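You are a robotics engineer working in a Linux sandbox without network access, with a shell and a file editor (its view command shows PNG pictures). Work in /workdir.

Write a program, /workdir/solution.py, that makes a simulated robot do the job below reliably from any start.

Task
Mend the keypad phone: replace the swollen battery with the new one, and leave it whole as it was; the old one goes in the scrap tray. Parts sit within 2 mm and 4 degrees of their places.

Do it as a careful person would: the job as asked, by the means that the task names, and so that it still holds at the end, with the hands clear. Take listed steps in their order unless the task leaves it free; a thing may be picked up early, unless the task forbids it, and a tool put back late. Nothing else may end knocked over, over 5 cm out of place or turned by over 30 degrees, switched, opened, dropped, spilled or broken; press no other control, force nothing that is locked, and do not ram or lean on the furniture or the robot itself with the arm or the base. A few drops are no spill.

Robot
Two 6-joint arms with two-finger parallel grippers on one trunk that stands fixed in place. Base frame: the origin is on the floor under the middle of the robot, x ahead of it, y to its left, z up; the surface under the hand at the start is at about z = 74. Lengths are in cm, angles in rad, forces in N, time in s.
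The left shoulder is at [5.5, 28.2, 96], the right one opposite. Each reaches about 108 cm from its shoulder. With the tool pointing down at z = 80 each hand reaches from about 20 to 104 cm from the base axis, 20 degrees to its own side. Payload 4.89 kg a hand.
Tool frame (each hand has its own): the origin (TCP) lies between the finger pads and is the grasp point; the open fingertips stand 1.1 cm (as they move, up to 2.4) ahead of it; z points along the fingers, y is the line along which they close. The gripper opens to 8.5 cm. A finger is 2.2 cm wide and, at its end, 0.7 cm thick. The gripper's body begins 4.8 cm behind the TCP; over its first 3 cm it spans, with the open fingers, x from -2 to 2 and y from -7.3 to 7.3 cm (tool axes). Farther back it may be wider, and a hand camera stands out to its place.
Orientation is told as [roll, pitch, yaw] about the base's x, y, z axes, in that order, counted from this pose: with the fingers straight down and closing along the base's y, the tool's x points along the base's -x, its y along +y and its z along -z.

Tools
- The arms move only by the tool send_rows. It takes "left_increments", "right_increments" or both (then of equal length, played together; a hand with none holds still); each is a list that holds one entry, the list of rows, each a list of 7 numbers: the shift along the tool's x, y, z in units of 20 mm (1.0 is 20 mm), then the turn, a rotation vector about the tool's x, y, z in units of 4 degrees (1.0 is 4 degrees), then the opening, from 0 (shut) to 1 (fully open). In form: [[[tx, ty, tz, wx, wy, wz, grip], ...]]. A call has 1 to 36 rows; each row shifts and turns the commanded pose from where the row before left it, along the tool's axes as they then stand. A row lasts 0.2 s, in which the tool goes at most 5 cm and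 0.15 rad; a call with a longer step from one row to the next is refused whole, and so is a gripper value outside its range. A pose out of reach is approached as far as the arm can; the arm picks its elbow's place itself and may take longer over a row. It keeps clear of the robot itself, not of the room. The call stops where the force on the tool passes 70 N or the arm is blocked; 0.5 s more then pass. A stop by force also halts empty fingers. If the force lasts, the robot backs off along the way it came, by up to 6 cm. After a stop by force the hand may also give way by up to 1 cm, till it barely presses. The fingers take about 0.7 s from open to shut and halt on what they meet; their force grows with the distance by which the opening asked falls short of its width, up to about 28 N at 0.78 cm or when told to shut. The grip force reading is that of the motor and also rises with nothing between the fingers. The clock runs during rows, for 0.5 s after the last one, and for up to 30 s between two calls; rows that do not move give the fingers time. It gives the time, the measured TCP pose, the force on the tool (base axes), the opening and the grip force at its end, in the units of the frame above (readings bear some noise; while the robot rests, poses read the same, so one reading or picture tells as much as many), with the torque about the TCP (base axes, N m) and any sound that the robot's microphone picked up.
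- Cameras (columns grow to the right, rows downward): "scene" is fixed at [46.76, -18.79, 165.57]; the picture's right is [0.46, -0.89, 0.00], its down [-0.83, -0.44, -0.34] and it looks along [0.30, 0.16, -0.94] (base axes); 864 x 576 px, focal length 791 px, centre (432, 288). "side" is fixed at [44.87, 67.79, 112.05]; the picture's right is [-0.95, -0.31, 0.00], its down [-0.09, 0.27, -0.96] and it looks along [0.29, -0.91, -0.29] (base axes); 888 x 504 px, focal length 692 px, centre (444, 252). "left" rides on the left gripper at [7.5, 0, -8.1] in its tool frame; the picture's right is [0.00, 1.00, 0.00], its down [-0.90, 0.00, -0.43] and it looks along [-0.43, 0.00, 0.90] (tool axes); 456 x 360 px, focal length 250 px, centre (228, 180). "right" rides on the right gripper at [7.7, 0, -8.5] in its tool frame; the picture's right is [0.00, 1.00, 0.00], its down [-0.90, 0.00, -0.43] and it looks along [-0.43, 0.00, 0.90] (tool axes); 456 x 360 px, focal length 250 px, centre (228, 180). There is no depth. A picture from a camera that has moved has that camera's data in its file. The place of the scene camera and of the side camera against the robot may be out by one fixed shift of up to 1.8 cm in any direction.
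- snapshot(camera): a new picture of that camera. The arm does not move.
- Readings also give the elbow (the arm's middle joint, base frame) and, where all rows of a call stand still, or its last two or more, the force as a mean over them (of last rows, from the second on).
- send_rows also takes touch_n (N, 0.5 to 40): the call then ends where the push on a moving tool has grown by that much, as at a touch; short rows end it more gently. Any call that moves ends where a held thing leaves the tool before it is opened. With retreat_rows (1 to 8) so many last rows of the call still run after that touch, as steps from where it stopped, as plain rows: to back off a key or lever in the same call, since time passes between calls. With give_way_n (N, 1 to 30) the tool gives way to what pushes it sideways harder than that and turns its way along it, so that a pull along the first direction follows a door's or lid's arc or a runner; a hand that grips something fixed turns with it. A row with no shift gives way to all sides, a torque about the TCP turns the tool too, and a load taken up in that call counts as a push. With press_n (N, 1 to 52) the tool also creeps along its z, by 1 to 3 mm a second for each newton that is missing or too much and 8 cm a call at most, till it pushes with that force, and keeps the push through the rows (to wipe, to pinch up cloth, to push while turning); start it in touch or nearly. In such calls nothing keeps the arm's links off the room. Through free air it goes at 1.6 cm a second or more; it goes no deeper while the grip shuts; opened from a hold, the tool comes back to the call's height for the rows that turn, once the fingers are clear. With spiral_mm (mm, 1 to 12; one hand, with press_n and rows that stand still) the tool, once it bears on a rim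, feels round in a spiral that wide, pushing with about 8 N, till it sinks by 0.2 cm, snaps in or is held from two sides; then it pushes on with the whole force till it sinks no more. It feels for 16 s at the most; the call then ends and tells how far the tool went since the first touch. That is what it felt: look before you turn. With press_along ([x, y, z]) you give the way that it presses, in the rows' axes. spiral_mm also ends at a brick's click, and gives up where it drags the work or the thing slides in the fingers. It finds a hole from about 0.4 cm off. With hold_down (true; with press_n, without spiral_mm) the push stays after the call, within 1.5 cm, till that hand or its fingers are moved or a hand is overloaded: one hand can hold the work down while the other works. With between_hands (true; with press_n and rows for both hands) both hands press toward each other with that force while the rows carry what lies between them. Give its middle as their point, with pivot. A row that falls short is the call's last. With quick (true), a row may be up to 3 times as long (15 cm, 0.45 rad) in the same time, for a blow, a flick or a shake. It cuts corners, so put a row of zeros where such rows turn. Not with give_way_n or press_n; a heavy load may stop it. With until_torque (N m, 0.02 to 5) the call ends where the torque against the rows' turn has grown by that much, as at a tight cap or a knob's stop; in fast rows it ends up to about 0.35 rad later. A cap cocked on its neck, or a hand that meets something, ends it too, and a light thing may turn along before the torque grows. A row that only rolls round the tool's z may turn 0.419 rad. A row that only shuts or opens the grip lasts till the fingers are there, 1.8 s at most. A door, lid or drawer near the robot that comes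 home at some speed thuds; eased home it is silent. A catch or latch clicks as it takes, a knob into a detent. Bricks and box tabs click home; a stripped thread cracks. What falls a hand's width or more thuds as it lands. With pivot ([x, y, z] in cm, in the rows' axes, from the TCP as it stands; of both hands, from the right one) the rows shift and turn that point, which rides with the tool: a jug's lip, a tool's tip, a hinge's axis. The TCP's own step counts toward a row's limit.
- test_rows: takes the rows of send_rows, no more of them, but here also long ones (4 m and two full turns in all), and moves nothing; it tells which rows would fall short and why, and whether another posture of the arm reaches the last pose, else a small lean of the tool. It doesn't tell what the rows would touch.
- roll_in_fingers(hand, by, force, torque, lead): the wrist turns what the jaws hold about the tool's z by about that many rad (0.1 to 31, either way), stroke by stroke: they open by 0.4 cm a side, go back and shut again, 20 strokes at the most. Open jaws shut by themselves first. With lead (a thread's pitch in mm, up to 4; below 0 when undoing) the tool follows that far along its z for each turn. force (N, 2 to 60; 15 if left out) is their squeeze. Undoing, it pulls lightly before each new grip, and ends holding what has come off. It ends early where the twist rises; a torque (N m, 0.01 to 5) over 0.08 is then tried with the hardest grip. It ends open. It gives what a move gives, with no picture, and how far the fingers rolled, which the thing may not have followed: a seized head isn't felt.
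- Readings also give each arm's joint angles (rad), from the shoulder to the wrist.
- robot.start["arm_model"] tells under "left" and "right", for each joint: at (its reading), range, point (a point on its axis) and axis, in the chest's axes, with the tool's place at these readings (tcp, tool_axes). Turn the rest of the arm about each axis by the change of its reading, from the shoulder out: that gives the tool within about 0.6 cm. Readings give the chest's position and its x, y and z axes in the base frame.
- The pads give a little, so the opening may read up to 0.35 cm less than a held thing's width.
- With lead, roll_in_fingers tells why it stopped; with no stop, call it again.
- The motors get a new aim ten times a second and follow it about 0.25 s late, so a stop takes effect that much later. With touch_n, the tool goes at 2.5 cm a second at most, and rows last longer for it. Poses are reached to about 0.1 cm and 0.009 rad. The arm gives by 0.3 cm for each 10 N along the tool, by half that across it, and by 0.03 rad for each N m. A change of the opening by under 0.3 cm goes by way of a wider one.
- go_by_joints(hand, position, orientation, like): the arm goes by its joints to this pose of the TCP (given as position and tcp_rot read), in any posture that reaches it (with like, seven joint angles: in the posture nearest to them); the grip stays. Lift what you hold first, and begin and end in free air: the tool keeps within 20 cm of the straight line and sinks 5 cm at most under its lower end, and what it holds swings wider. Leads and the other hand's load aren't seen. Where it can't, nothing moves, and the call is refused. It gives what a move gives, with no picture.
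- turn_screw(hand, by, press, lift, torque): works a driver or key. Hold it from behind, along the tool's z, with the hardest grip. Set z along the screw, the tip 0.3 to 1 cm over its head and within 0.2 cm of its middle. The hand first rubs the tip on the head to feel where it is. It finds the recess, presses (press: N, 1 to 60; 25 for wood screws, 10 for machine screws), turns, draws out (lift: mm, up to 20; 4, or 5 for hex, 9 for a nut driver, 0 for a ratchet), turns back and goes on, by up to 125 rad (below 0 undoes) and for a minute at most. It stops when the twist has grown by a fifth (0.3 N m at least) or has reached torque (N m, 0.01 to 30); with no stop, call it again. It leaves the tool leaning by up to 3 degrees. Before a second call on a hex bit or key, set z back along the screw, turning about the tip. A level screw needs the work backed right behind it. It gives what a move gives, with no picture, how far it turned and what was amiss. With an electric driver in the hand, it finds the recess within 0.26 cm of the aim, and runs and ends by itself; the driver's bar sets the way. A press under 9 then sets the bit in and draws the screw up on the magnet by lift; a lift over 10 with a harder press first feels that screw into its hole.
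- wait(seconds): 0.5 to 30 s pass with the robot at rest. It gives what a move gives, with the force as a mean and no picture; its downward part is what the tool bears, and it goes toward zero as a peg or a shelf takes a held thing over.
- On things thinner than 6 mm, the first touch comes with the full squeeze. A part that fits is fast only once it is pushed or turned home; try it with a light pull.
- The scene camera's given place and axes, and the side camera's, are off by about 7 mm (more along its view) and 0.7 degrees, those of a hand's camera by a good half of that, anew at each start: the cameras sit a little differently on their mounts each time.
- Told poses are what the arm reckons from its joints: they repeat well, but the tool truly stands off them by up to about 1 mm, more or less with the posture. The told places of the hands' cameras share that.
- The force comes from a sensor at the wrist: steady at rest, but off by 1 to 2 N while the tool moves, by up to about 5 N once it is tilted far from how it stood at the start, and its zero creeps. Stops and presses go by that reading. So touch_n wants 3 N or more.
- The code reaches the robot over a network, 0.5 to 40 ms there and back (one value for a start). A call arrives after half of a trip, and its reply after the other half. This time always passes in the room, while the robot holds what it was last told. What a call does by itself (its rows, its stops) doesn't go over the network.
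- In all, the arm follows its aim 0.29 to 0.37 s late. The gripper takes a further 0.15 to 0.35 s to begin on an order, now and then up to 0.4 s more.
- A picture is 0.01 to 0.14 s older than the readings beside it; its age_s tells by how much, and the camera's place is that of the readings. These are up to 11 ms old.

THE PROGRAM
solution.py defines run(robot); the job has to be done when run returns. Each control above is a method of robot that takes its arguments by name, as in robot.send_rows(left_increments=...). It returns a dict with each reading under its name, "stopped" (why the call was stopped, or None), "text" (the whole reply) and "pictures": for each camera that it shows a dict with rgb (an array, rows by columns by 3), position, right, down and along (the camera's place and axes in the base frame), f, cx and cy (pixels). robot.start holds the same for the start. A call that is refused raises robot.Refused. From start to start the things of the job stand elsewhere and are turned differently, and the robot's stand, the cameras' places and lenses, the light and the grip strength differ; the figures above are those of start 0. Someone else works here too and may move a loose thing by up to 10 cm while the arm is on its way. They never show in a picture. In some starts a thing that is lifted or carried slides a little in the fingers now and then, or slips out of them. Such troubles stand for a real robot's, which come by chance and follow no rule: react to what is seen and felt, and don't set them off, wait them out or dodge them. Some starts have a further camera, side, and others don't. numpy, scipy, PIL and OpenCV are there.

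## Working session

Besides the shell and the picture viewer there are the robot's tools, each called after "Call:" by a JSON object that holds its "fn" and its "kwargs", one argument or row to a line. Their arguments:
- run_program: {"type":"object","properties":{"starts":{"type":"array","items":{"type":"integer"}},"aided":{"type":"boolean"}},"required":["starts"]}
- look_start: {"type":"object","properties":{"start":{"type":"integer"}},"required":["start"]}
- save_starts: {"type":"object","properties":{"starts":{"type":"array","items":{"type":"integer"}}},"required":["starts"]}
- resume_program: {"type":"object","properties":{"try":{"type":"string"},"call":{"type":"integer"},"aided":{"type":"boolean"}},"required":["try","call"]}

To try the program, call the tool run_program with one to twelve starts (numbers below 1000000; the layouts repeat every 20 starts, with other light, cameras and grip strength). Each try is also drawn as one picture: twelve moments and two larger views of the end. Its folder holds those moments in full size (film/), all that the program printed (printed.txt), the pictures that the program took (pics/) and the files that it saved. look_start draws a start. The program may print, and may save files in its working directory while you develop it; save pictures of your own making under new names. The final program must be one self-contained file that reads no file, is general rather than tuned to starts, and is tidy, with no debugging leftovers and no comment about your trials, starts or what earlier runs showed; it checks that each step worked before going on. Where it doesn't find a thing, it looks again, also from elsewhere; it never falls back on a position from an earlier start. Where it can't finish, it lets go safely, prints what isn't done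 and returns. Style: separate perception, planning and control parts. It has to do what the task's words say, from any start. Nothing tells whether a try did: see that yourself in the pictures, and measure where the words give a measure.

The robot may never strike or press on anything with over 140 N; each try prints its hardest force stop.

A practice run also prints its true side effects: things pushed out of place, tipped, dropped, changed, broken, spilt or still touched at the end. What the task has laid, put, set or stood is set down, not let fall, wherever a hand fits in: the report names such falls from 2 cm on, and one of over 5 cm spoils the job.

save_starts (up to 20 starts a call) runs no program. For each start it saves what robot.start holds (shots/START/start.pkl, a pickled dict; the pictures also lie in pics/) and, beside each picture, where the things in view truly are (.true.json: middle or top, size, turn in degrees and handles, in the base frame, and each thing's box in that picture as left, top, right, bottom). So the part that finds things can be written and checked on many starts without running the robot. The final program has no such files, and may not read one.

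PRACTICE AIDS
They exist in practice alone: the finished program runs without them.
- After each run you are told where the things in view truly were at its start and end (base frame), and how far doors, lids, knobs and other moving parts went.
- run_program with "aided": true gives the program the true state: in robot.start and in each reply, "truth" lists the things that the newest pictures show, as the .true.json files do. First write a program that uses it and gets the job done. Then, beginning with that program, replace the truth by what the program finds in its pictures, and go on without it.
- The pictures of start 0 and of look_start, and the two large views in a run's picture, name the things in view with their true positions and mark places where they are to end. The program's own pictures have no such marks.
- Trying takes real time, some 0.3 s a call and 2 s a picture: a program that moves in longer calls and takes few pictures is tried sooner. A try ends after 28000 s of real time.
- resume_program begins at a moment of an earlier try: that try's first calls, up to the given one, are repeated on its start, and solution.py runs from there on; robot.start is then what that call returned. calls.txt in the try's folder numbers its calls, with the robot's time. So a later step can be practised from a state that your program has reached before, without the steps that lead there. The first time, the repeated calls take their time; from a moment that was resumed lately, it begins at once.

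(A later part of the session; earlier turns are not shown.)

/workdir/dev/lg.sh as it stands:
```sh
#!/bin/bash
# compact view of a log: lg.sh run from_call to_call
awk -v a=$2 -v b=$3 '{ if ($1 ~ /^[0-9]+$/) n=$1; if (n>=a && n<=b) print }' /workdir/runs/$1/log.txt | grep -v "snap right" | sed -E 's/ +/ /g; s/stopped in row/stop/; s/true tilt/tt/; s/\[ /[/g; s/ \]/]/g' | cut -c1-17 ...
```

```bash
cd /workdir; f() { dev/lg.sh $1 $2 $3 | grep -v "^let_go\|^## Trying again: the .* slipped" | sed -E 's/ q=.*//; s/ gf=[0-9.]+//' | cut -c1-150; }; grep "find scrap tray" runs/066_start20/log.txt | cut -c1-90; f 066_start12 83 140
```

```text
      find scrap tray: [ 77.85 -27.12  74.  ] yaw -1.1 tilt 0.0  ERR [0.12 0.35 0.  ] -1.1
      find scrap tray: [ 77.75 -27.12  74.  ] yaw -0.1 tilt 0.0  ERR [ 0.12  0.25 -0.  ] -
      find scrap tray: [ 77.55 -27.15  74.  ] yaw 0.0 tilt 0.0  ERR [ 0.15  0.05 -0.  ] +0
      find scrap tray: [ 77.42 -27.45  74.  ] yaw -0.2 tilt 0.0  ERR [ 0.45 -0.08 -0.  ] -
      find scrap tray: [ 77.54 -27.12  74.  ] yaw -0.1 tilt 0.0  ERR [ 0.12  0.04 -0.  ] -
      find scrap tray: [ 76.34 -22.24  74.  ] yaw 16.3 tilt 0.0  ERR [ 0.15  0.   -0.  ] +
 83 [147.5] r n=9 p=[66.33 -8.65 78.96] F=[0.5 0.5 -0.3] w=5.6 
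## INJECT old battery f=0.63
 84 [148.7] r n=1 p=[66.34 -8.65 78.96] F=[0.7 0.1 0.7] w=6.4 
 85 [150.3] r n=1 p=[66.34 -8.66 78.96] F=[0.7 -0.1 0.7] w=0.0 
 86 [151.2] r n=1 p=[66.3 -8.69 80.92] F=[1.1 0.7 0.7] w=0.0 
scrap_old_battery
 87 [152.2] r n=2 p=[66.35 -8.68 80.95] F=[0.4 -0.1 -0.3] w=8.26 
 find old battery: [65.42 -9.12 78.84] yaw 156.6 tilt 39.9 ERR [-2.13 2.44 4.84] +73.6 tt 34
 89 [154.4] r n=6 p=[65.43 -9.08 80.98] F=[0.7 0.1 0.8] w=8.48 
 find old battery: [71.38 -4.91 74.44] yaw 83.3 tilt 6.7 ERR [2.77 -2.96 0.44] +0.3 tt 34
 91 [157.4] r n=11 p=[71.41 -4.94 81.01] F=[0.7 0.1 0.2] w=8.48 
 find old battery: [67.8 -7.2 75.04] yaw 84.8 tilt 33.4 ERR [0.06 0.31 1.04] +1.8 tt 34
 93 [158.8] r n=3 p=[67.8 -7.18 80.99] F=[0.9 0.8 -0.1] w=8.48 
 find old battery: [66.25 -7.45 77.97] yaw 166.1 tilt 62.0 ERR [-0.37 1.82 3.97] +83.1 tt 34
## Trying again: the old battery could not be measured.
scrap_old_battery
 95 [162.1] r n=12 p=[66.28 -7.42 80.94] F=[0.8 0.2 0.1] w=8.48 
 find old battery: None (true [68.1, -7.3, 75.2] 83.0 t34)
search old battery
 97 [165.1] r n=11 p=[69.19 -7.43 94.05] F=[0.2 0.6 -0.1] w=8.48 
 find old battery: [68. -7.13 75.75] yaw 78.2 tilt 35.3 ERR [0.16 0.12 1.75] -4.8 tt 34
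 99 [167.3] r n=5 p=[68.01 -7.07 80.92] F=[0.9 0.5 0.7] w=8.48 
 find old battery: [66.36 -7.22 77.93] yaw 168.1 tilt 66.0 ERR [-0.13 1.74 3.93] +85.1 tt 34
 101 [170.8] r n=13 p=[66.39 -7.21 80.91] F=[0.9 1.1 0.4] w=8.48 
 find old battery: None (true [68.1, -7.3, 75.2] 83.0 t34)
search old battery
 103 [173.9] r n=11 p=[69.34 -7.19 93.92] F=[0.9 0.5 0.1] w=8.48 
 find old battery: None (true [68.1, -7.3, 75.2] 83.0 t34)
 105 [175.4] r n=2 p=[71.44 -7.25 93.97] F=[0.6 0. 0.5] w=8.48 
 find old battery: [67.9 -7.33 74.41] yaw 84.9 tilt 32.3 ERR [-0.06 0.19 0.41] +1.9 tt 34
 107 [177.3] r n=5 p=[65.54 -5.6 80.97] F=[0.2 0.2 0.8] w=8.48 
 find old battery: None (true [68.1, -7.3, 75.2] 83.0 t34)
search old battery
 109 [179.1] r n=5 p=[70.89 -7.33 94.01] F=[-0.2 0.1 0.] w=8.48 
 find old battery: [67.69 -7.24 75.28] yaw 86.5 tilt 35.6 ERR [0.01 0.42 1.28] +3.5 tt 34
## Trying again: the old battery could not be measured.
scrap_old_battery
 111 [181.0] r n=5 p=[67.66 -7.2 80.98] F=[0.3 0.2 0.6] w=8.48 
 find old battery: [66.24 -7.48 77.91] yaw 164.9 tilt 60.7 ERR [-0.41 1.83 3.91] +81.9 tt 34
 113 [184.2] r n=11 p=[66.24 -7.48 80.98] F=[1.4 0.6 -0.3] w=8.48 
 find old battery: None (true [68.1, -7.3, 75.2] 83.0 t34)
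search old battery
 115 [187.3] r n=11 p=[69.26 -7.46 93.99] F=[0.7 1.5 0.1] w=8.48 
 find old battery: [67.71 -7.18 75.69] yaw 83.7 tilt 33.8 ERR [0.07 0.4 1.69] +0.7 tt 34
 117 [189.4] r n=5 p=[67.7 -7.18 80.95] F=[0.8 0.4 0.3] w=8.48 
 find old battery: [66.33 -7.45 77.79] yaw 166.5 tilt 62.5 ERR [-0.36 1.74 3.79] +83.5 tt 34
 119 [192.7] r n=12 p=[66.32 -7.44 80.97] F=[0.5 0.3 0.1] w=8.48 
 find old battery: None (true [68.1, -7.3, 75.2] 83.0 t34)
search old battery
 121 [195.9] r n=11 p=[69.37 -7.43 94.01] F=[0. 0.4 0.4] w=8.48 
 find old battery: None (true [68.1, -7.3, 75.2] 83.0 t34)
 123 [197.4] r n=2 p=[71.58 -7.49 94.] F=[0.4 0.6 -0.3] w=8.48 
 find old battery: None (true [68.1, -7.3, 75.2] 83.0 t34)
 125 [200.7] r n=11 p=[66.26 -7.41 94.] F=[0.8 0.6 0.] w=8.48 
 find old battery: [68.08 -7.16 74.74] yaw 80.9 tilt 33.1 ERR [0.13 0.04 0.74] -2.1 tt 34
## Trying again: the old battery could not be measured.
scrap_old_battery
 127 [204.2] r n=12 p=[68.04 -7.1 81.01] F=[0.7 0.6 0.4] w=8.48 
 find old battery: [67.79 -7.16 75.14] yaw 83.5 tilt 34.4 ERR [0.1 0.33 1.14] +0.5 tt 34
take old battery
 129 [209.0] r n=24 touch_n p=[70.64 -7.38 78.18] F=[-0.5 0. 2.4] w=6.59 stop 19 TOUCH
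## Trying again: a finger met something beside the old battery.
 130 [210.0] r n=2 p=[70.7 -7.44 80.93] F=[-0.4 -0.2 1.4] w=6.59 
scrap_old_battery
 131 [211.8] r n=6 p=[67.89 -7.18 80.99] F=[0.7 0.1 0.6] w=8.48 
 find old battery: None (true [68.1, -7.3, 75.2] 83.0 t34)
search old battery
 133 [213.6] r n=5 p=[70.73 -7.19 93.97] F=[-0.1 -0.1 0.4] w=8.48 
 find old battery: [68.02 -7.23 74.66] yaw 82.5 tilt 31.9 ERR [0.06 0.08 0.66] -0.5 tt 34
 135 [215.4] r n=5 p=[68.04 -7.18 80.98] F=[0.4 0. -0.4] w=8.48 
 find old battery: [67.76 -7.17 75.19] yaw 83.9 tilt 34.3 ERR [0.09 0.36 1.19] +0.9 tt 34
take old battery
 find phone: [72.22 -9.87 73.99] yaw -100.5 tilt 0.0 ERR [-0.1 -0.03 -0.01] +0.5 tt 0
 find scrap tray: [60.56 -8.19 73.99] yaw -88.7 tilt 0.0 ERR [0.04 -0.01 -0.01] +0.3 tt 0
slide old battery
 137 [217.7] r n=2 p=[68.15 -7.24 81.] F=[0.5 0.5 -0.6] w=0.32 
 138 [223.3] r n=25 touch_n p=[68.11 -7.2 77.11] F=[-0.3 0.3 1.4] w=0.32 
## Trying again: the fingers had no room around the old battery.
 139 [224.3] r n=2 p=[68.1 -7.22 80.98] F=[0.5 0.4 0.1] w=0.32 
scrap_old_battery
 140 [225.9] r n=2 p=[67.74 -7.17 81.] F=[-0.1 0.5 0.] w=8.51 
```

```bash
cd /workdir && wc -l src/*.py && cat src/a_geometry.py src/b_parts.py
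```

```text
  106 src/a_geometry.py
  148 src/b_parts.py
  349 src/c_perception.py
  239 src/d_planning.py
  120 src/e_control.py
  597 src/f_job.py
 1559 total
"""Replace the swollen battery of a keypad phone.

The left hand holds the phone down while the right one pulls the back cover off and loosens
the rubber seal. The old battery sticks in the seal, so both are laid across the phone, and
the seal is lifted off onto the cover with a light grip. The old battery goes to the scrap
tray, and the new battery, the seal and the cover go into the phone in that order.

Lengths are in cm, angles in rad, forces in N.
"""
import copy
import math
from collections import namedtuple

import cv2
import numpy as np
from scipy.optimize import least_squares
from scipy.spatial.transform import Rotation

# ======================================================================================
# Geometry
# ======================================================================================

UP = np.array([0.0, 0.0, 1.0])
FINGERS_DOWN = np.diag([-1.0, 1.0, -1.0])
FULLY_OPEN = 8.5
TABLE_HEIGHT = 74.0


def turn(vector):
    return Rotation.from_rotvec(vector).as_matrix()


def turn_vector(matrix):
    return Rotation.from_matrix(matrix).as_rotvec()


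def wrap(angle, period=2 * math.pi):
    return (angle + period / 2) % period - period / 2


class Frame:
    """A rigid pose. `a @ b` chains two poses, `a(points)` maps points out of the frame."""

    def __init__(self, position, axes):
        self.position = np.array(position, float)
        self.axes = np.array(axes, float)

    @classmethod
    def level(cls, x=0.0, y=0.0, z=0.0, yaw=0.0):
        return cls([x, y, z], turn(yaw * UP))

    def __matmul__(self, other):
        return Frame(self(other.position), self.axes @ other.axes)

    def __call__(self, points):
        return np.asarray(points) @ self.axes.T + self.position

    def inverse(self):
        return Frame(-self.axes.T @ self.position, self.axes.T)

    def shifted(self, offset):
        return Frame(self.position + offset, self.axes)

    def at_height(self, z):
        return self.shifted((z - self.z) * UP)

    def levelled(self, z):
        return Frame.level(*self.position[:2], z, self.yaw)

    def distance(self, other):
        """Distance in the plane of the table."""
        return float(np.linalg.norm((self.position - other.position)[:2]))

    @property
    def z(self):
        return float(self.position[2])

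    @property
    def yaw(self):
        return math.atan2(self.axes[1, 0], self.axes[0, 0])

    @property
    def tilt(self):
        return math.acos(min(1.0, abs(self.axes[2, 2])))


def fingertip_reach(opening):
    """How far the fingertips stand ahead of the TCP; the finger links swing on an arc."""
    return math.sqrt(5.715 ** 2 - (opening / 2 - 0.49) ** 2) - 3.245


def grid(xs, ys, zs):
    return np.array([[x, y, z] for x in xs for y in ys for z in zs], float)


def finger_hulls(opening):
    """Corner points, in the tool frame, that enclose each finger and its links."""
    tip, inner = fingertip_reach(opening), opening / 2
    pad = grid((-1.25, 1.25), (inner - 0.1, inner + 1.0), (tip + 0.2, tip - 4.0))
    base = grid((-1.5, 1.5), (inner - 0.1, inner + 1.6), (tip - 3.8, tip - 6.0))
    knuckle = grid((-1.5, 1.5), (inner + 1.4, inner + 3.1), (tip - 4.7, tip - 6.0))
    root = grid((-2.1, 2.1), (0.8, 7.0), (-6.6, -7.2))
    parts = [pad, np.vstack([base, knuckle]), np.vstack([knuckle, base[1::2], root])]
    return [part * [1, side, 1] for part in parts for side in (-1, 1)]


# ======================================================================================
# The things of the job
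#
# A thing's frame lies in the middle of its underside, with x running from the phone's
# head to its foot. The phone's own frame lies under the middle of its battery bay.
# ======================================================================================

# Points that show (or do not show) a colour; they find a thing roughly. The points come
# in layers of height, and it is enough if one layer agrees.
Patch = namedtuple('Patch', 'layers colour present')
# Points along an edge of a face that is `colour`; they place a thing exactly. An edge
# with a wall of the same colour below it is seen at the wall's foot from that side.
Edge = namedtuple('Edge', 'points outward wall colour')
Thing = namedtuple('Thing', 'name size symmetric patches edges')

SIDES = {'head': (-1, 0), 'foot': (1, 0), 'left': (0, 1), 'right': (0, -1)}


def area(xs, ys, z, colour, present=True, count=5):
    points = grid(np.linspace(*xs, count + 1), np.linspace(*ys, count), [z])
    return Patch([points], colour, present)


def border(xs, ys, zs, margin, colour, present):
    """A ring of points around a rectangle; a negative margin puts it inside."""
    xs, ys = (xs[0] - margin, xs[1] + margin), (ys[0] - margin, ys[1] + margin)
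    layers = [np.vstack([grid(np.linspace(*xs, 9)[1:-1], ys, [z]),
                         grid(xs, np.linspace(*ys, 7)[1:-1], [z])]) for z in zs]
    return Patch(layers, colour, present)


def outline(xs, ys, z, colour, wall=0.0, corner=0.2, sides=tuple(SIDES)):
    edges = []
    for side in sides:
        nx, ny = SIDES[side]
        low, high = ys if nx else xs
        inset = min(corner, (high - low) / 2)
        run = np.linspace(low + inset, high - inset, 1 + int((high - low - 2 * inset) / 0.25))
        points = grid([xs[nx > 0]], run, [z]) if nx else grid(run, [ys[ny > 0]], [z])
        edges.append(Edge(points, np.array([nx, ny, 0.0]), wall, colour))
    return edges


def span(length):
    return -length / 2, length / 2


def plain_patches(size, colour):
    """Patches for a box that is all of one colour."""
    xs, ys, top = span(size[0]), span(size[1]), size[2]
    return [area(span(size[0] * 0.7), span(size[1] * 0.7), top, colour),
            border(xs, ys, [top], -0.3, colour, True),
            border(xs, ys, [0.0, top], 0.4, colour, False)]


COVER_SIZE = (9.6, 5.4, 1.05)
SEAL_SIZE = (6.3, 4.3, 0.9)
BATTERY_SIZE = (5.6, 3.6, 0.6)
TRAY_SIZE = (13.0, 11.0, 2.4)
TRAY_FLOOR = 0.4
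PEDESTAL_HEIGHT = 1.3
BAY_FLOOR = 1.0
BAY_RIM = 0.2
PHONE_TOP = BAY_FLOOR + COVER_SIZE[2]
PHONE_SIZE = (12.4, 5.4, PHONE_TOP)
PHONE_X, PHONE_Y = (-7.6, 4.8), span(5.4)
HEAD_X = (-7.6, -4.8)
CONTACT_X, CONTACT_Y = (-2.73, -1.99), (-1.56, -0.07)


def stripe_edges(z):
    return [edge for x in range(-3, 4)
            for edge in outline((x - 0.12, x + 0.12), span(3.6), z, 'dark')]


def battery_contact():
    return area((CONTACT_X[0] + 0.2, CONTACT_X[1] - 0.2), (CONTACT_Y[0] + 0.2, CONTACT_Y[1] - 0.2),
                BATTERY_SIZE[2], 'yellow', count=3)


HEAD_PATCH = area((-7.2, -5.2), span(4.4), PHONE_TOP, 'dark')
HEAD_EDGES = outline(HEAD_X, PHONE_Y, PHONE_TOP - 0.1, 'dark', PHONE_TOP - 0.2, 0.8,
                     ('head', 'left', 'right'))

CLOSED_PHONE = Thing(
    'phone', PHONE_SIZE, False,
    [area(span(7.0), span(4.0), PHONE_TOP, 'yellow'), HEAD_PATCH,
     border(span(9.6), PHONE_Y, [PHONE_TOP], -0.3, 'yellow', True),
     border(span(9.6), PHONE_Y, [BAY_FLOOR, PHONE_TOP], 0.4, 'yellow', False)],
    stripe_edges(PHONE_TOP) + HEAD_EDGES
    + outline(span(9.6), PHONE_Y, PHONE_TOP - 0.1, 'yellow', 0.95, 0.8, ('left', 'right')))

OPEN_PHONE = Thing(
    'phone', PHONE_SIZE, False,
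    [HEAD_PATCH, border(span(9.6), PHONE_Y, [BAY_FLOOR], -0.17, 'dark', True),
     border(PHONE_X, PHONE_Y, [0.0, PHONE_TOP], 0.5, 'dark', False)],
    HEAD_EDGES
    + outline(span(9.6), PHONE_Y, BAY_FLOOR - 0.1, 'dark', 0.8, 0.8, ('foot', 'left', 'right'))
    + outline(span(8.86), span(4.63), BAY_FLOOR, 'light', 0.0, 1.2, ('head', 'left', 'right')))

COVER = Thing(
    'back cover', COVER_SIZE, True, plain_patches(COVER_SIZE, 'yellow'),
    stripe_edges(COVER_SIZE[2])
    + outline(span(9.6), span(5.4), COVER_SIZE[2] - 0.1, 'yellow', 0.95, 0.8))


def seal_of_width(width):
    """The seal is soft: between the fingers it is as narrow as their opening."""
    length, _, height = SEAL_SIZE
    return Thing('seal', (length, width, height), True,
                 plain_patches((length, width, height), 'orange'),
                 outline(span(length), span(width + 0.02), height - 0.02, 'orange', height - 0.02, 0.5))


SEAL = seal_of_width(SEAL_SIZE[1])

NEW_BATTERY = Thing(
    'new battery', BATTERY_SIZE, False,
    [battery_contact(), border(span(5.6), span(3.6), [0.6], -0.3, 'blue', True),
     border(span(5.6), span(3.6), [0.6], 0.4, 'blue', False)],
    outline(span(5.47), span(3.47), 0.6, 'blue')
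    + outline(CONTACT_X, CONTACT_Y, 0.6, 'yellow'))

OLD_BATTERY = Thing(
    'old battery', BATTERY_SIZE, False,
    [battery_contact(), area((-1.4, 2.0), span(2.0), 0.6, 'stain'),
     area((-2.6, -2.2), (0.3, 1.5), 0.6, 'grey', count=3),
     area((-1.7, 2.4), span(2.8), 0.6, 'grey')],
    outline(CONTACT_X, CONTACT_Y, 0.6, 'yellow'))

TRAY = Thing(
    'scrap tray', TRAY_SIZE, True, plain_patches(TRAY_SIZE, 'red'),
    outline(span(13.0), span(11.0), TRAY_SIZE[2] - 0.1, 'red', 1.5, 1.2))

# Plain blocks that are never looked for, but can carry a part or be in a finger's way.
PEDESTAL = Thing('pedestal', (3.6, 2.0, PEDESTAL_HEIGHT), True, [], [])
PHONE_BAY = Thing('bay', (9.6, 5.4, BAY_FLOOR + BAY_RIM), True, [], [])
PHONE_HEAD = Thing('head', (2.8, 5.4, PHONE_TOP), True, [], [])

LOOSE_PARTS = (COVER.name, SEAL.name, NEW_BATTERY.name, OLD_BATTERY.name)


def body_corners(thing, margin=0.0):
    length, width, height = thing.size
    xs = PHONE_X if thing.name == 'phone' else span(length)
    return grid((xs[0] - margin, xs[1] + margin), span(width + 2 * margin), (0.0, height))
```

```bash
cd /workdir && cat src/c_perception.py
```

```text
# ======================================================================================
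# Perception
# ======================================================================================

# How each colour stands out from its surroundings, as weights on red, green and blue.
CONTRAST = {
    'dark': (-0.33, -0.33, -0.33), 'light': (0.33, 0.33, 0.33), 'yellow': (0.5, 0.5, -1.0),
    'orange': (1.0, -1.0, 0.0), 'red': (1.0, -1.0, 0.0), 'blue': (-1.0, 0.0, 1.0),
}


def ramp(values, low, high):
    return np.clip((values - low) / (high - low), 0.0, 1.0)


class View:
    """A picture, the camera that took it, and which of its pixels are blocked."""

    def __init__(self, picture, mount_error=np.zeros(6)):
        self.rgb = picture['rgb'].astype(np.float32)
        self.focal = picture['f']
        self.centre = np.array([picture['cx'], picture['cy']]) - 0.5
        axes = np.column_stack([picture['right'], picture['down'], picture['along']])
        self.told = Frame(picture['position'], Rotation.from_matrix(axes).as_matrix())
        self.clear = np.ones(self.rgb.shape[:2], np.float32)
        self.remount(mount_error)
        self.balance(np.full(3, np.percentile(self.rgb, 70)))

    def remount(self, error):
        self.camera = self.told @ Frame(error[:3], turn(error[3:]))

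    def project(self, points):
        local = (points - self.camera.position) @ self.camera.axes
        return self.centre + self.focal * local[..., :2] / np.maximum(local[..., 2:], 0.5)

    def sample(self, image, points):
        """The image's values at points of the room; 0 for those outside of the picture."""
        pixels = self.project(points).astype(np.float32)
        rows = pixels.reshape(-1, pixels.shape[-2], 2)
        values = [cv2.remap(image, chunk, None, cv2.INTER_LINEAR)
                  for chunk in np.array_split(rows, 1 + len(rows) // 30000)]
        return np.concatenate(values).reshape(pixels.shape[:-1] + image.shape[2:])

    def block(self, points):
        """Ignore whatever lies behind the convex body with these corners."""
        hull = cv2.convexHull(np.round(self.project(points)).astype(np.int32))
        cv2.fillConvexPoly(self.clear, hull, 0.0)

    def without(self, colour):
        """The same view with everything of one colour blocked."""
        other = copy.copy(self)
        other.clear = self.clear * (1 - cv2.dilate(np.uint8(self.colours[colour] > 0.5), np.ones((5, 5))))
        return other

    def balance(self, mat_colour):
        """Scale the colours so that the mat is a neutral 1, and sort the pixels by colour."""
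        self.image = (self.rgb / mat_colour).astype(np.float32)
        smooth = cv2.GaussianBlur(self.image, (0, 0), 0.7)
        hue, saturation, value = cv2.split(cv2.cvtColor(smooth, cv2.COLOR_RGB2HSV))

        def tint(middle, width, least):
            near = 1 - ramp(np.abs(wrap(hue - middle, 360)), width, width + 5)
            return near * ramp(saturation, least, least + 0.1) * ramp(value, 0.15, 0.25)

        self.colours = {
            'yellow': tint(47, 14, 0.3), 'orange': tint(18, 8, 0.35), 'red': tint(356, 10, 0.2),
            'blue': tint(215, 18, 0.3), 'stain': tint(42, 25, 0.0) * (1 - ramp(saturation, 0.4, 0.5)),
            'dark': 1 - ramp(value, 0.5, 0.62),
            'grey': (1 - ramp(saturation, 0.3, 0.4)) * ramp(value, 0.3, 0.4),
        }


class Mat:
    """The work mat: its extent and which of its cells are free."""

    CELL = 0.25
    CELLS = np.stack(np.meshgrid(np.arange(25.0, 105.0, CELL), np.arange(-55.0, 55.0, CELL),
                                 [TABLE_HEIGHT], indexing='ij'), -1)[:, :, 0]

    def __init__(self, free):
        self.free = free
        self.low, self.high = self.CELLS[free].min(axis=0), self.CELLS[free].max(axis=0)

    @classmethod
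    def find(cls, view):
        """The mat is the warmest of the large, plain, light areas of the table."""
        plan = view.sample(view.image * view.clear[..., None], cls.CELLS)
        logs = np.log(cv2.GaussianBlur(plan, (0, 0), 1.0) + 0.02)
        light = logs.mean(axis=2)
        warmth = cv2.GaussianBlur(logs[..., 0] - logs[..., 2], (0, 0), 1.0)
        slope = np.hypot(*np.gradient(light)) + np.hypot(*np.gradient(warmth))
        plain = (slope < 0.03) & (light > -0.7) & (np.abs(warmth) < 0.3)
        count, labels, stats, _ = cv2.connectedComponentsWithStats(np.uint8(plain), connectivity=4)
        large = [k for k in range(1, count) if stats[k, cv2.CC_STAT_AREA] * cls.CELL ** 2 > 450]
        if not large:
            return None
        best = max(large, key=lambda k: np.median(warmth[labels == k]))
        return cls(cv2.morphologyEx(np.uint8(labels == best), cv2.MORPH_CLOSE, np.ones((3, 3))) > 0)

    def points(self, spacing, margin=0.0):
        """A grid of points over the mat and a margin around it."""
        xs, ys = (np.arange(self.low[k] - margin, self.high[k] + margin, spacing) for k in (0, 1))
        return grid(xs, ys, [TABLE_HEIGHT])

    def colour_in(self, view):
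        """The mat's colour in a picture, or None where too little of it shows."""
        points = self.points(0.5, -1.0)
        colours = view.sample(view.rgb, points)[view.sample(view.clear, points) > 0.99]
        colours = colours[np.ptp(colours, axis=1) < 0.15 * colours.max(axis=1)]
        if len(colours) < 100:
            return None
        brightness = colours.sum(axis=1)
        return np.median(colours[brightness >= np.percentile(brightness, 40)], axis=0)


def colour_match(thing, view, poses):
    """For each pose (rows of x, y, z, yaw): the share of the thing's colour patches that
    agrees with the picture, and the share that can be seen at all."""
    cos, sin = np.cos(poses[:, 3:]), np.sin(poses[:, 3:])
    agreeing, seen = [], []
    for patch in thing.patches:
        colour = view.colours[patch.colour]
        image = np.dstack([(colour if patch.present else 1 - colour) * view.clear, view.clear])
        layers = []
        for x, y, z in (layer.T for layer in patch.layers):
            turned = np.stack(np.broadcast_arrays(cos * x - sin * y, sin * x + cos * y, z), -1)
            layers.append(view.sample(image, poses[:, None, :3] + turned))
        shares = np.max(layers, axis=0).mean(axis=1)
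        agreeing.append(shares[:, 0])
        seen.append(shares[:, 1])
    return np.mean(agreeing, axis=0), np.mean(seen, axis=0)


def match(thing, view, poses):
    """Improve the best of the poses by a narrowing random search; None if none fits."""
    random = np.random.default_rng(0)
    for spread in (0.5, 0.3, 0.2, 0.1, 0.05, 0.0):
        agreeing, seen = colour_match(thing, view, poses)
        order = np.argsort(0.6 * seen - agreeing)
        best, best_seen, best_agreeing = poses[order[:12]], seen[order[0]], agreeing[order[0]]
        steps = random.normal(size=(600, 4)) * spread * [1, 1, 0, 1.5 / thing.size[0]]
        poses = np.vstack([best, np.resize(best, steps.shape) + steps])
    if best_seen > 0.15 and best_agreeing > 0.75 * best_seen:
        return Frame.level(*best[0])
    return None


def pose_rows(pose):
    return np.array([[*pose.position, pose.yaw]])


def poses_anywhere(thing, view, mat, z):
    """Poses that put the thing's first patch on each place that has its colour."""
    patch = thing.patches[0]
    anchor = patch.layers[0].mean(axis=0)
    places = mat.points(0.3, -1.0 if patch.colour == 'dark' else 5.0)
    places[:, 2] = z + anchor[2]
    places = places[view.sample(view.colours[patch.colour] * view.clear, places) > 0.5]
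    places = places[::1 + len(places) // 700]
    return np.vstack([np.column_stack([places - turn(yaw * UP) @ anchor, np.full(len(places), yaw)])
                      for yaw in np.arange(-math.pi, math.pi, math.pi / 15)])


def edge_points(thing, view, pose):
    """The thing's edge points: where they are, where the foot of the wall below them is if
    that faces the camera, their outward ways and their contrasts."""
    eye = pose.inverse()(view.camera.position)
    rims, feet, outward, contrasts = [], [], [], []
    for edge in thing.edges:
        wall_shows = (eye - edge.points[0]) @ edge.outward > 0
        feet.append(edge.points - wall_shows * edge.wall * UP)
        rims.append(feet[-1] if edge.colour == 'dark' else edge.points)
        outward += [edge.outward] * len(edge.points)
        contrasts += [CONTRAST[edge.colour]] * len(edge.points)
    return np.vstack(rims), np.vstack(feet), np.array(outward), np.array(contrasts)


def steepest_fall(view, points, outward, contrasts, reach):
    """How far outward of each point its colour ends (nan if it does not), and whether the
    point can be seen."""
    step = 0.025
    offsets = np.arange(-reach, reach + step / 2, step)
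    lines = points[:, None] + outward[:, None] * offsets[:, None]
    inner, outer = (view.sample(view.image, lines + side * outward[:, None]) for side in (-0.06, 0.06))
    fall = cv2.GaussianBlur(np.einsum('nkc,nc->nk', inner - outer, contrasts), (0, 1), 1.5, sigmaY=0.01)
    visible = view.sample(view.clear, lines[:, np.abs(offsets) < reach / 2]).min(axis=1) > 0.99
    peak = 1 + np.argmax(fall[:, 1:-1], axis=1)
    before, top, after = (fall[np.arange(len(fall)), peak + k] for k in (-1, 0, 1))
    found = offsets[peak] + step * 0.5 * (before - after) / (before - 2 * top + after - 1e-9)
    return np.where(visible & (top > np.maximum(0.05, np.maximum(before, after))), found, np.nan), visible


Sighting = namedtuple('Sighting', 'view points outward pixels normals possible')


def sight_edges(thing, view, pose, reach):
    """Find each edge point in the picture, within `reach` of where the pose puts it.

    Depending on the light, a coloured wall stands out at its rim or at its foot.
    """
    rims, feet, outward, contrasts = edge_points(thing, view, pose)
    (at_rim, _), (at_foot, visible) = (
        steepest_fall(view, pose(points), outward @ pose.axes.T, contrasts, reach) for points in (rims, feet))
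    use_rim = np.isnan(at_foot) | (np.abs(at_rim) < np.abs(at_foot))
    found = np.where(use_rim, at_rim, at_foot)
    rows = visible & ~np.isnan(found)
    points, outward = np.where(use_rim[:, None], rims, feet)[rows], outward[rows]
    pixels = view.project(pose(points + outward * found[rows, None]))
    along = view.project(pose(points + 0.1 * np.cross(UP, outward))) - view.project(pose(points))
    normals = along[:, ::-1] * [1, -1] / np.linalg.norm(along, axis=1, keepdims=True)
    return Sighting(view, points, outward, pixels, normals, int(visible.sum()))


def edge_misses(sighting, pose):
    """The distance in pixels from each sighted edge point to where the pose puts it."""
    expected = sighting.view.project(pose(sighting.points))
    return ((expected - sighting.pixels) * sighting.normals).sum(axis=1)


# How far a fit may be expected to move a pose: shifts along, then turns about, its axes.
SLIDING = np.array([1.0, 1.0, 0.0, 0.0, 0.0, 0.3])
TUMBLING = np.array([1.0, 1.0, 1.0, 0.3, 0.3, 0.3])
SLIPPING = np.array([1.0, 0.3, 0.5, 0.0, 0.1, 0.02])
MOUNT_PLAY = np.array([0.3, 0.3, 0.5, 0.01, 0.01, 0.01])
EDGE_TOLERANCE = 1.2

Fit = namedtuple('Fit', 'pose quality')


def nudged(pose, change):
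    return pose @ Frame(change[:3], turn(change[3:]))


def fit_edges(thing, view, pose, freedom=SLIDING):
    """Fit a pose to the edges; its quality is the share of visible edge points that agree."""
    def misses(values):
        return np.concatenate([edge_misses(sighting, nudged(pose, values * freedom)), 0.3 * values])

    best = np.zeros(6)
    for reach, tolerance in ((0.45, 2.0), (0.3, 1.0), (0.2, 0.5), (0.2, 0.5)):
        sighting = sight_edges(thing, view, nudged(pose, best * freedom), reach)
        best = least_squares(misses, best, loss='cauchy', f_scale=tolerance, max_nfev=12).x
    hits = sighting.outward[np.abs(misses(best)[:-6]) < EDGE_TOLERANCE]
    pinned_down = np.abs(hits).sum(axis=0)[:2].min() >= 4
    return Fit(nudged(pose, best * freedom), pinned_down * len(hits) / max(1, sighting.possible))


def fit_around(thing, view, pose, freedom=SLIDING):
    """Like fit_edges, but a poor fit is tried again from nearby: stripes fit fairly well one
    stripe off, and the foot of a wall can pass for its rim."""
    fits = [fit_edges(thing, view, pose, freedom)]
    if thing is COVER or thing is CLOSED_PHONE:
        shifts = [(-1.0, 0.0), (1.0, 0.0)]
    else:
        shifts = [(-0.35, 0.0), (0.35, 0.0), (0.0, -0.35), (0.0, 0.35)]
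    if fits[0].quality < 0.95:
        fits += [fit_edges(thing, view, fits[0].pose @ Frame.level(*shift), freedom) for shift in shifts]
    return max(fits, key=lambda fit: fit.quality)


def fit_mount_error(thing, views, guess):
    """The camera's mounting error that makes views of one level thing agree, or None."""
    sightings = []
    for view in views:
        fit = fit_edges(thing, view, match(thing, view, pose_rows(guess)) or guess, TUMBLING)
        if fit.quality > 0.8:
            sightings.append(sight_edges(thing, view, fit.pose, 0.2))
    if len(sightings) < 3:
        return None

    def misses(values):
        for view in views:
            view.remount(values[6:] * MOUNT_PLAY)
        pose = nudged(guess, values[:6] * SLIDING)
        return np.concatenate([edge_misses(sighting, pose) for sighting in sightings] + [0.3 * values])

    best = least_squares(misses, np.zeros(12), loss='soft_l1').x
    best = least_squares(misses, best, loss='cauchy', f_scale=0.5).x
    return best[6:] * MOUNT_PLAY if np.mean(np.abs(misses(best)) < EDGE_TOLERANCE) > 0.9 else None


def along_sight(thing, view, pose, z):
    """The level pose at another height whose top shows at the same place of the picture."""
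    eye, top = view.camera.position, pose.position + thing.size[2] * UP
    moved = top + (top - eye) * (z - pose.z) / (top[2] - eye[2])
    return Frame.level(*moved[:2], z, pose.yaw)


def measure(thing, view, starts, supports):
    """The pose that a thing has near one of the starting poses, or None.

    It is taken to lie level at one of the heights that `supports` gives for its place,
    unless its edges clearly say otherwise.
    """
    rough = match(thing, view, starts) if len(starts) else None
    if rough is None:
        return None
    trials = [along_sight(thing, view, rough, z) for z in supports(rough)]
    if len(starts) == 1 and rough.distance(Frame.level(*starts[0])) < 1.5:
        trials.append(Frame.level(*starts[0]).at_height(trials[0].z))
    fits = []
    for trial in trials:
        fits.append(fit_around(thing, view, trial))
        if fits[-1].quality > 0.85:
            return fits[-1].pose
    level = max(fits, key=lambda fit: fit.quality)
    is_loose = thing.name in LOOSE_PARTS
    free = fit_edges(thing, view, level.pose, TUMBLING)
    if is_loose and free.quality < 0.85:
        leaning = [along_sight(thing, view, rough, level.pose.z + 0.7) @ Frame(np.zeros(3), turn(tilt))
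                   for tilt in ([0, 0, 0], [0, 0.25, 0], [0, -0.25, 0], [0.25, 0, 0], [-0.25, 0, 0])]
        free = max([free] + [fit_edges(thing, view, start, TUMBLING) for start in leaning],
                   key=lambda fit: fit.quality)
    if free.quality < max(0.75, level.quality + 0.1):
        return level.pose if level.quality > 0.6 else None
    if free.pose.tilt < 0.08 and abs(free.pose.z - level.pose.z) < (0.4 if is_loose else 1.2):
        return along_sight(thing, view, free.pose, level.pose.z)
    return free.pose if is_loose else None


def facing_like(thing, pose, guess):
    """Of the two poses that a symmetric thing can be said to have, the one nearer the guess."""
    if thing.symmetric and abs(wrap(pose.yaw - guess.yaw)) > math.pi / 2:
        return pose @ Frame.level(yaw=math.pi)
    return pose


def find(thing, view, guess, supports, mat=None):
    """Look for a thing near the guess and then, if a mat is given, anywhere on that."""
    if thing is OPEN_PHONE or thing is COVER:
        view = view.without('orange')
    pose = measure(thing, view, pose_rows(guess), supports)
    if pose is None and mat is not None:
        pose = measure(thing, view, poses_anywhere(thing, view, mat, guess.z), supports)
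    return pose and facing_like(thing, pose, guess)


def find_held(thing, view, guess):
    """Where a thing lies in the fingers, in which it may have slid; None if it is not seen."""
    fit = fit_around(thing, view, guess)
    if fit.quality < 0.85:
        rough = match(thing, view, pose_rows(guess)) or guess
        slid = max((fit_edges(thing, view, start, SLIPPING) for start in (guess, rough)),
                   key=lambda option: option.quality)
        if slid.quality > fit.quality + 0.1:
            fit = slid
    return fit.pose if fit.quality > 0.6 else None
```

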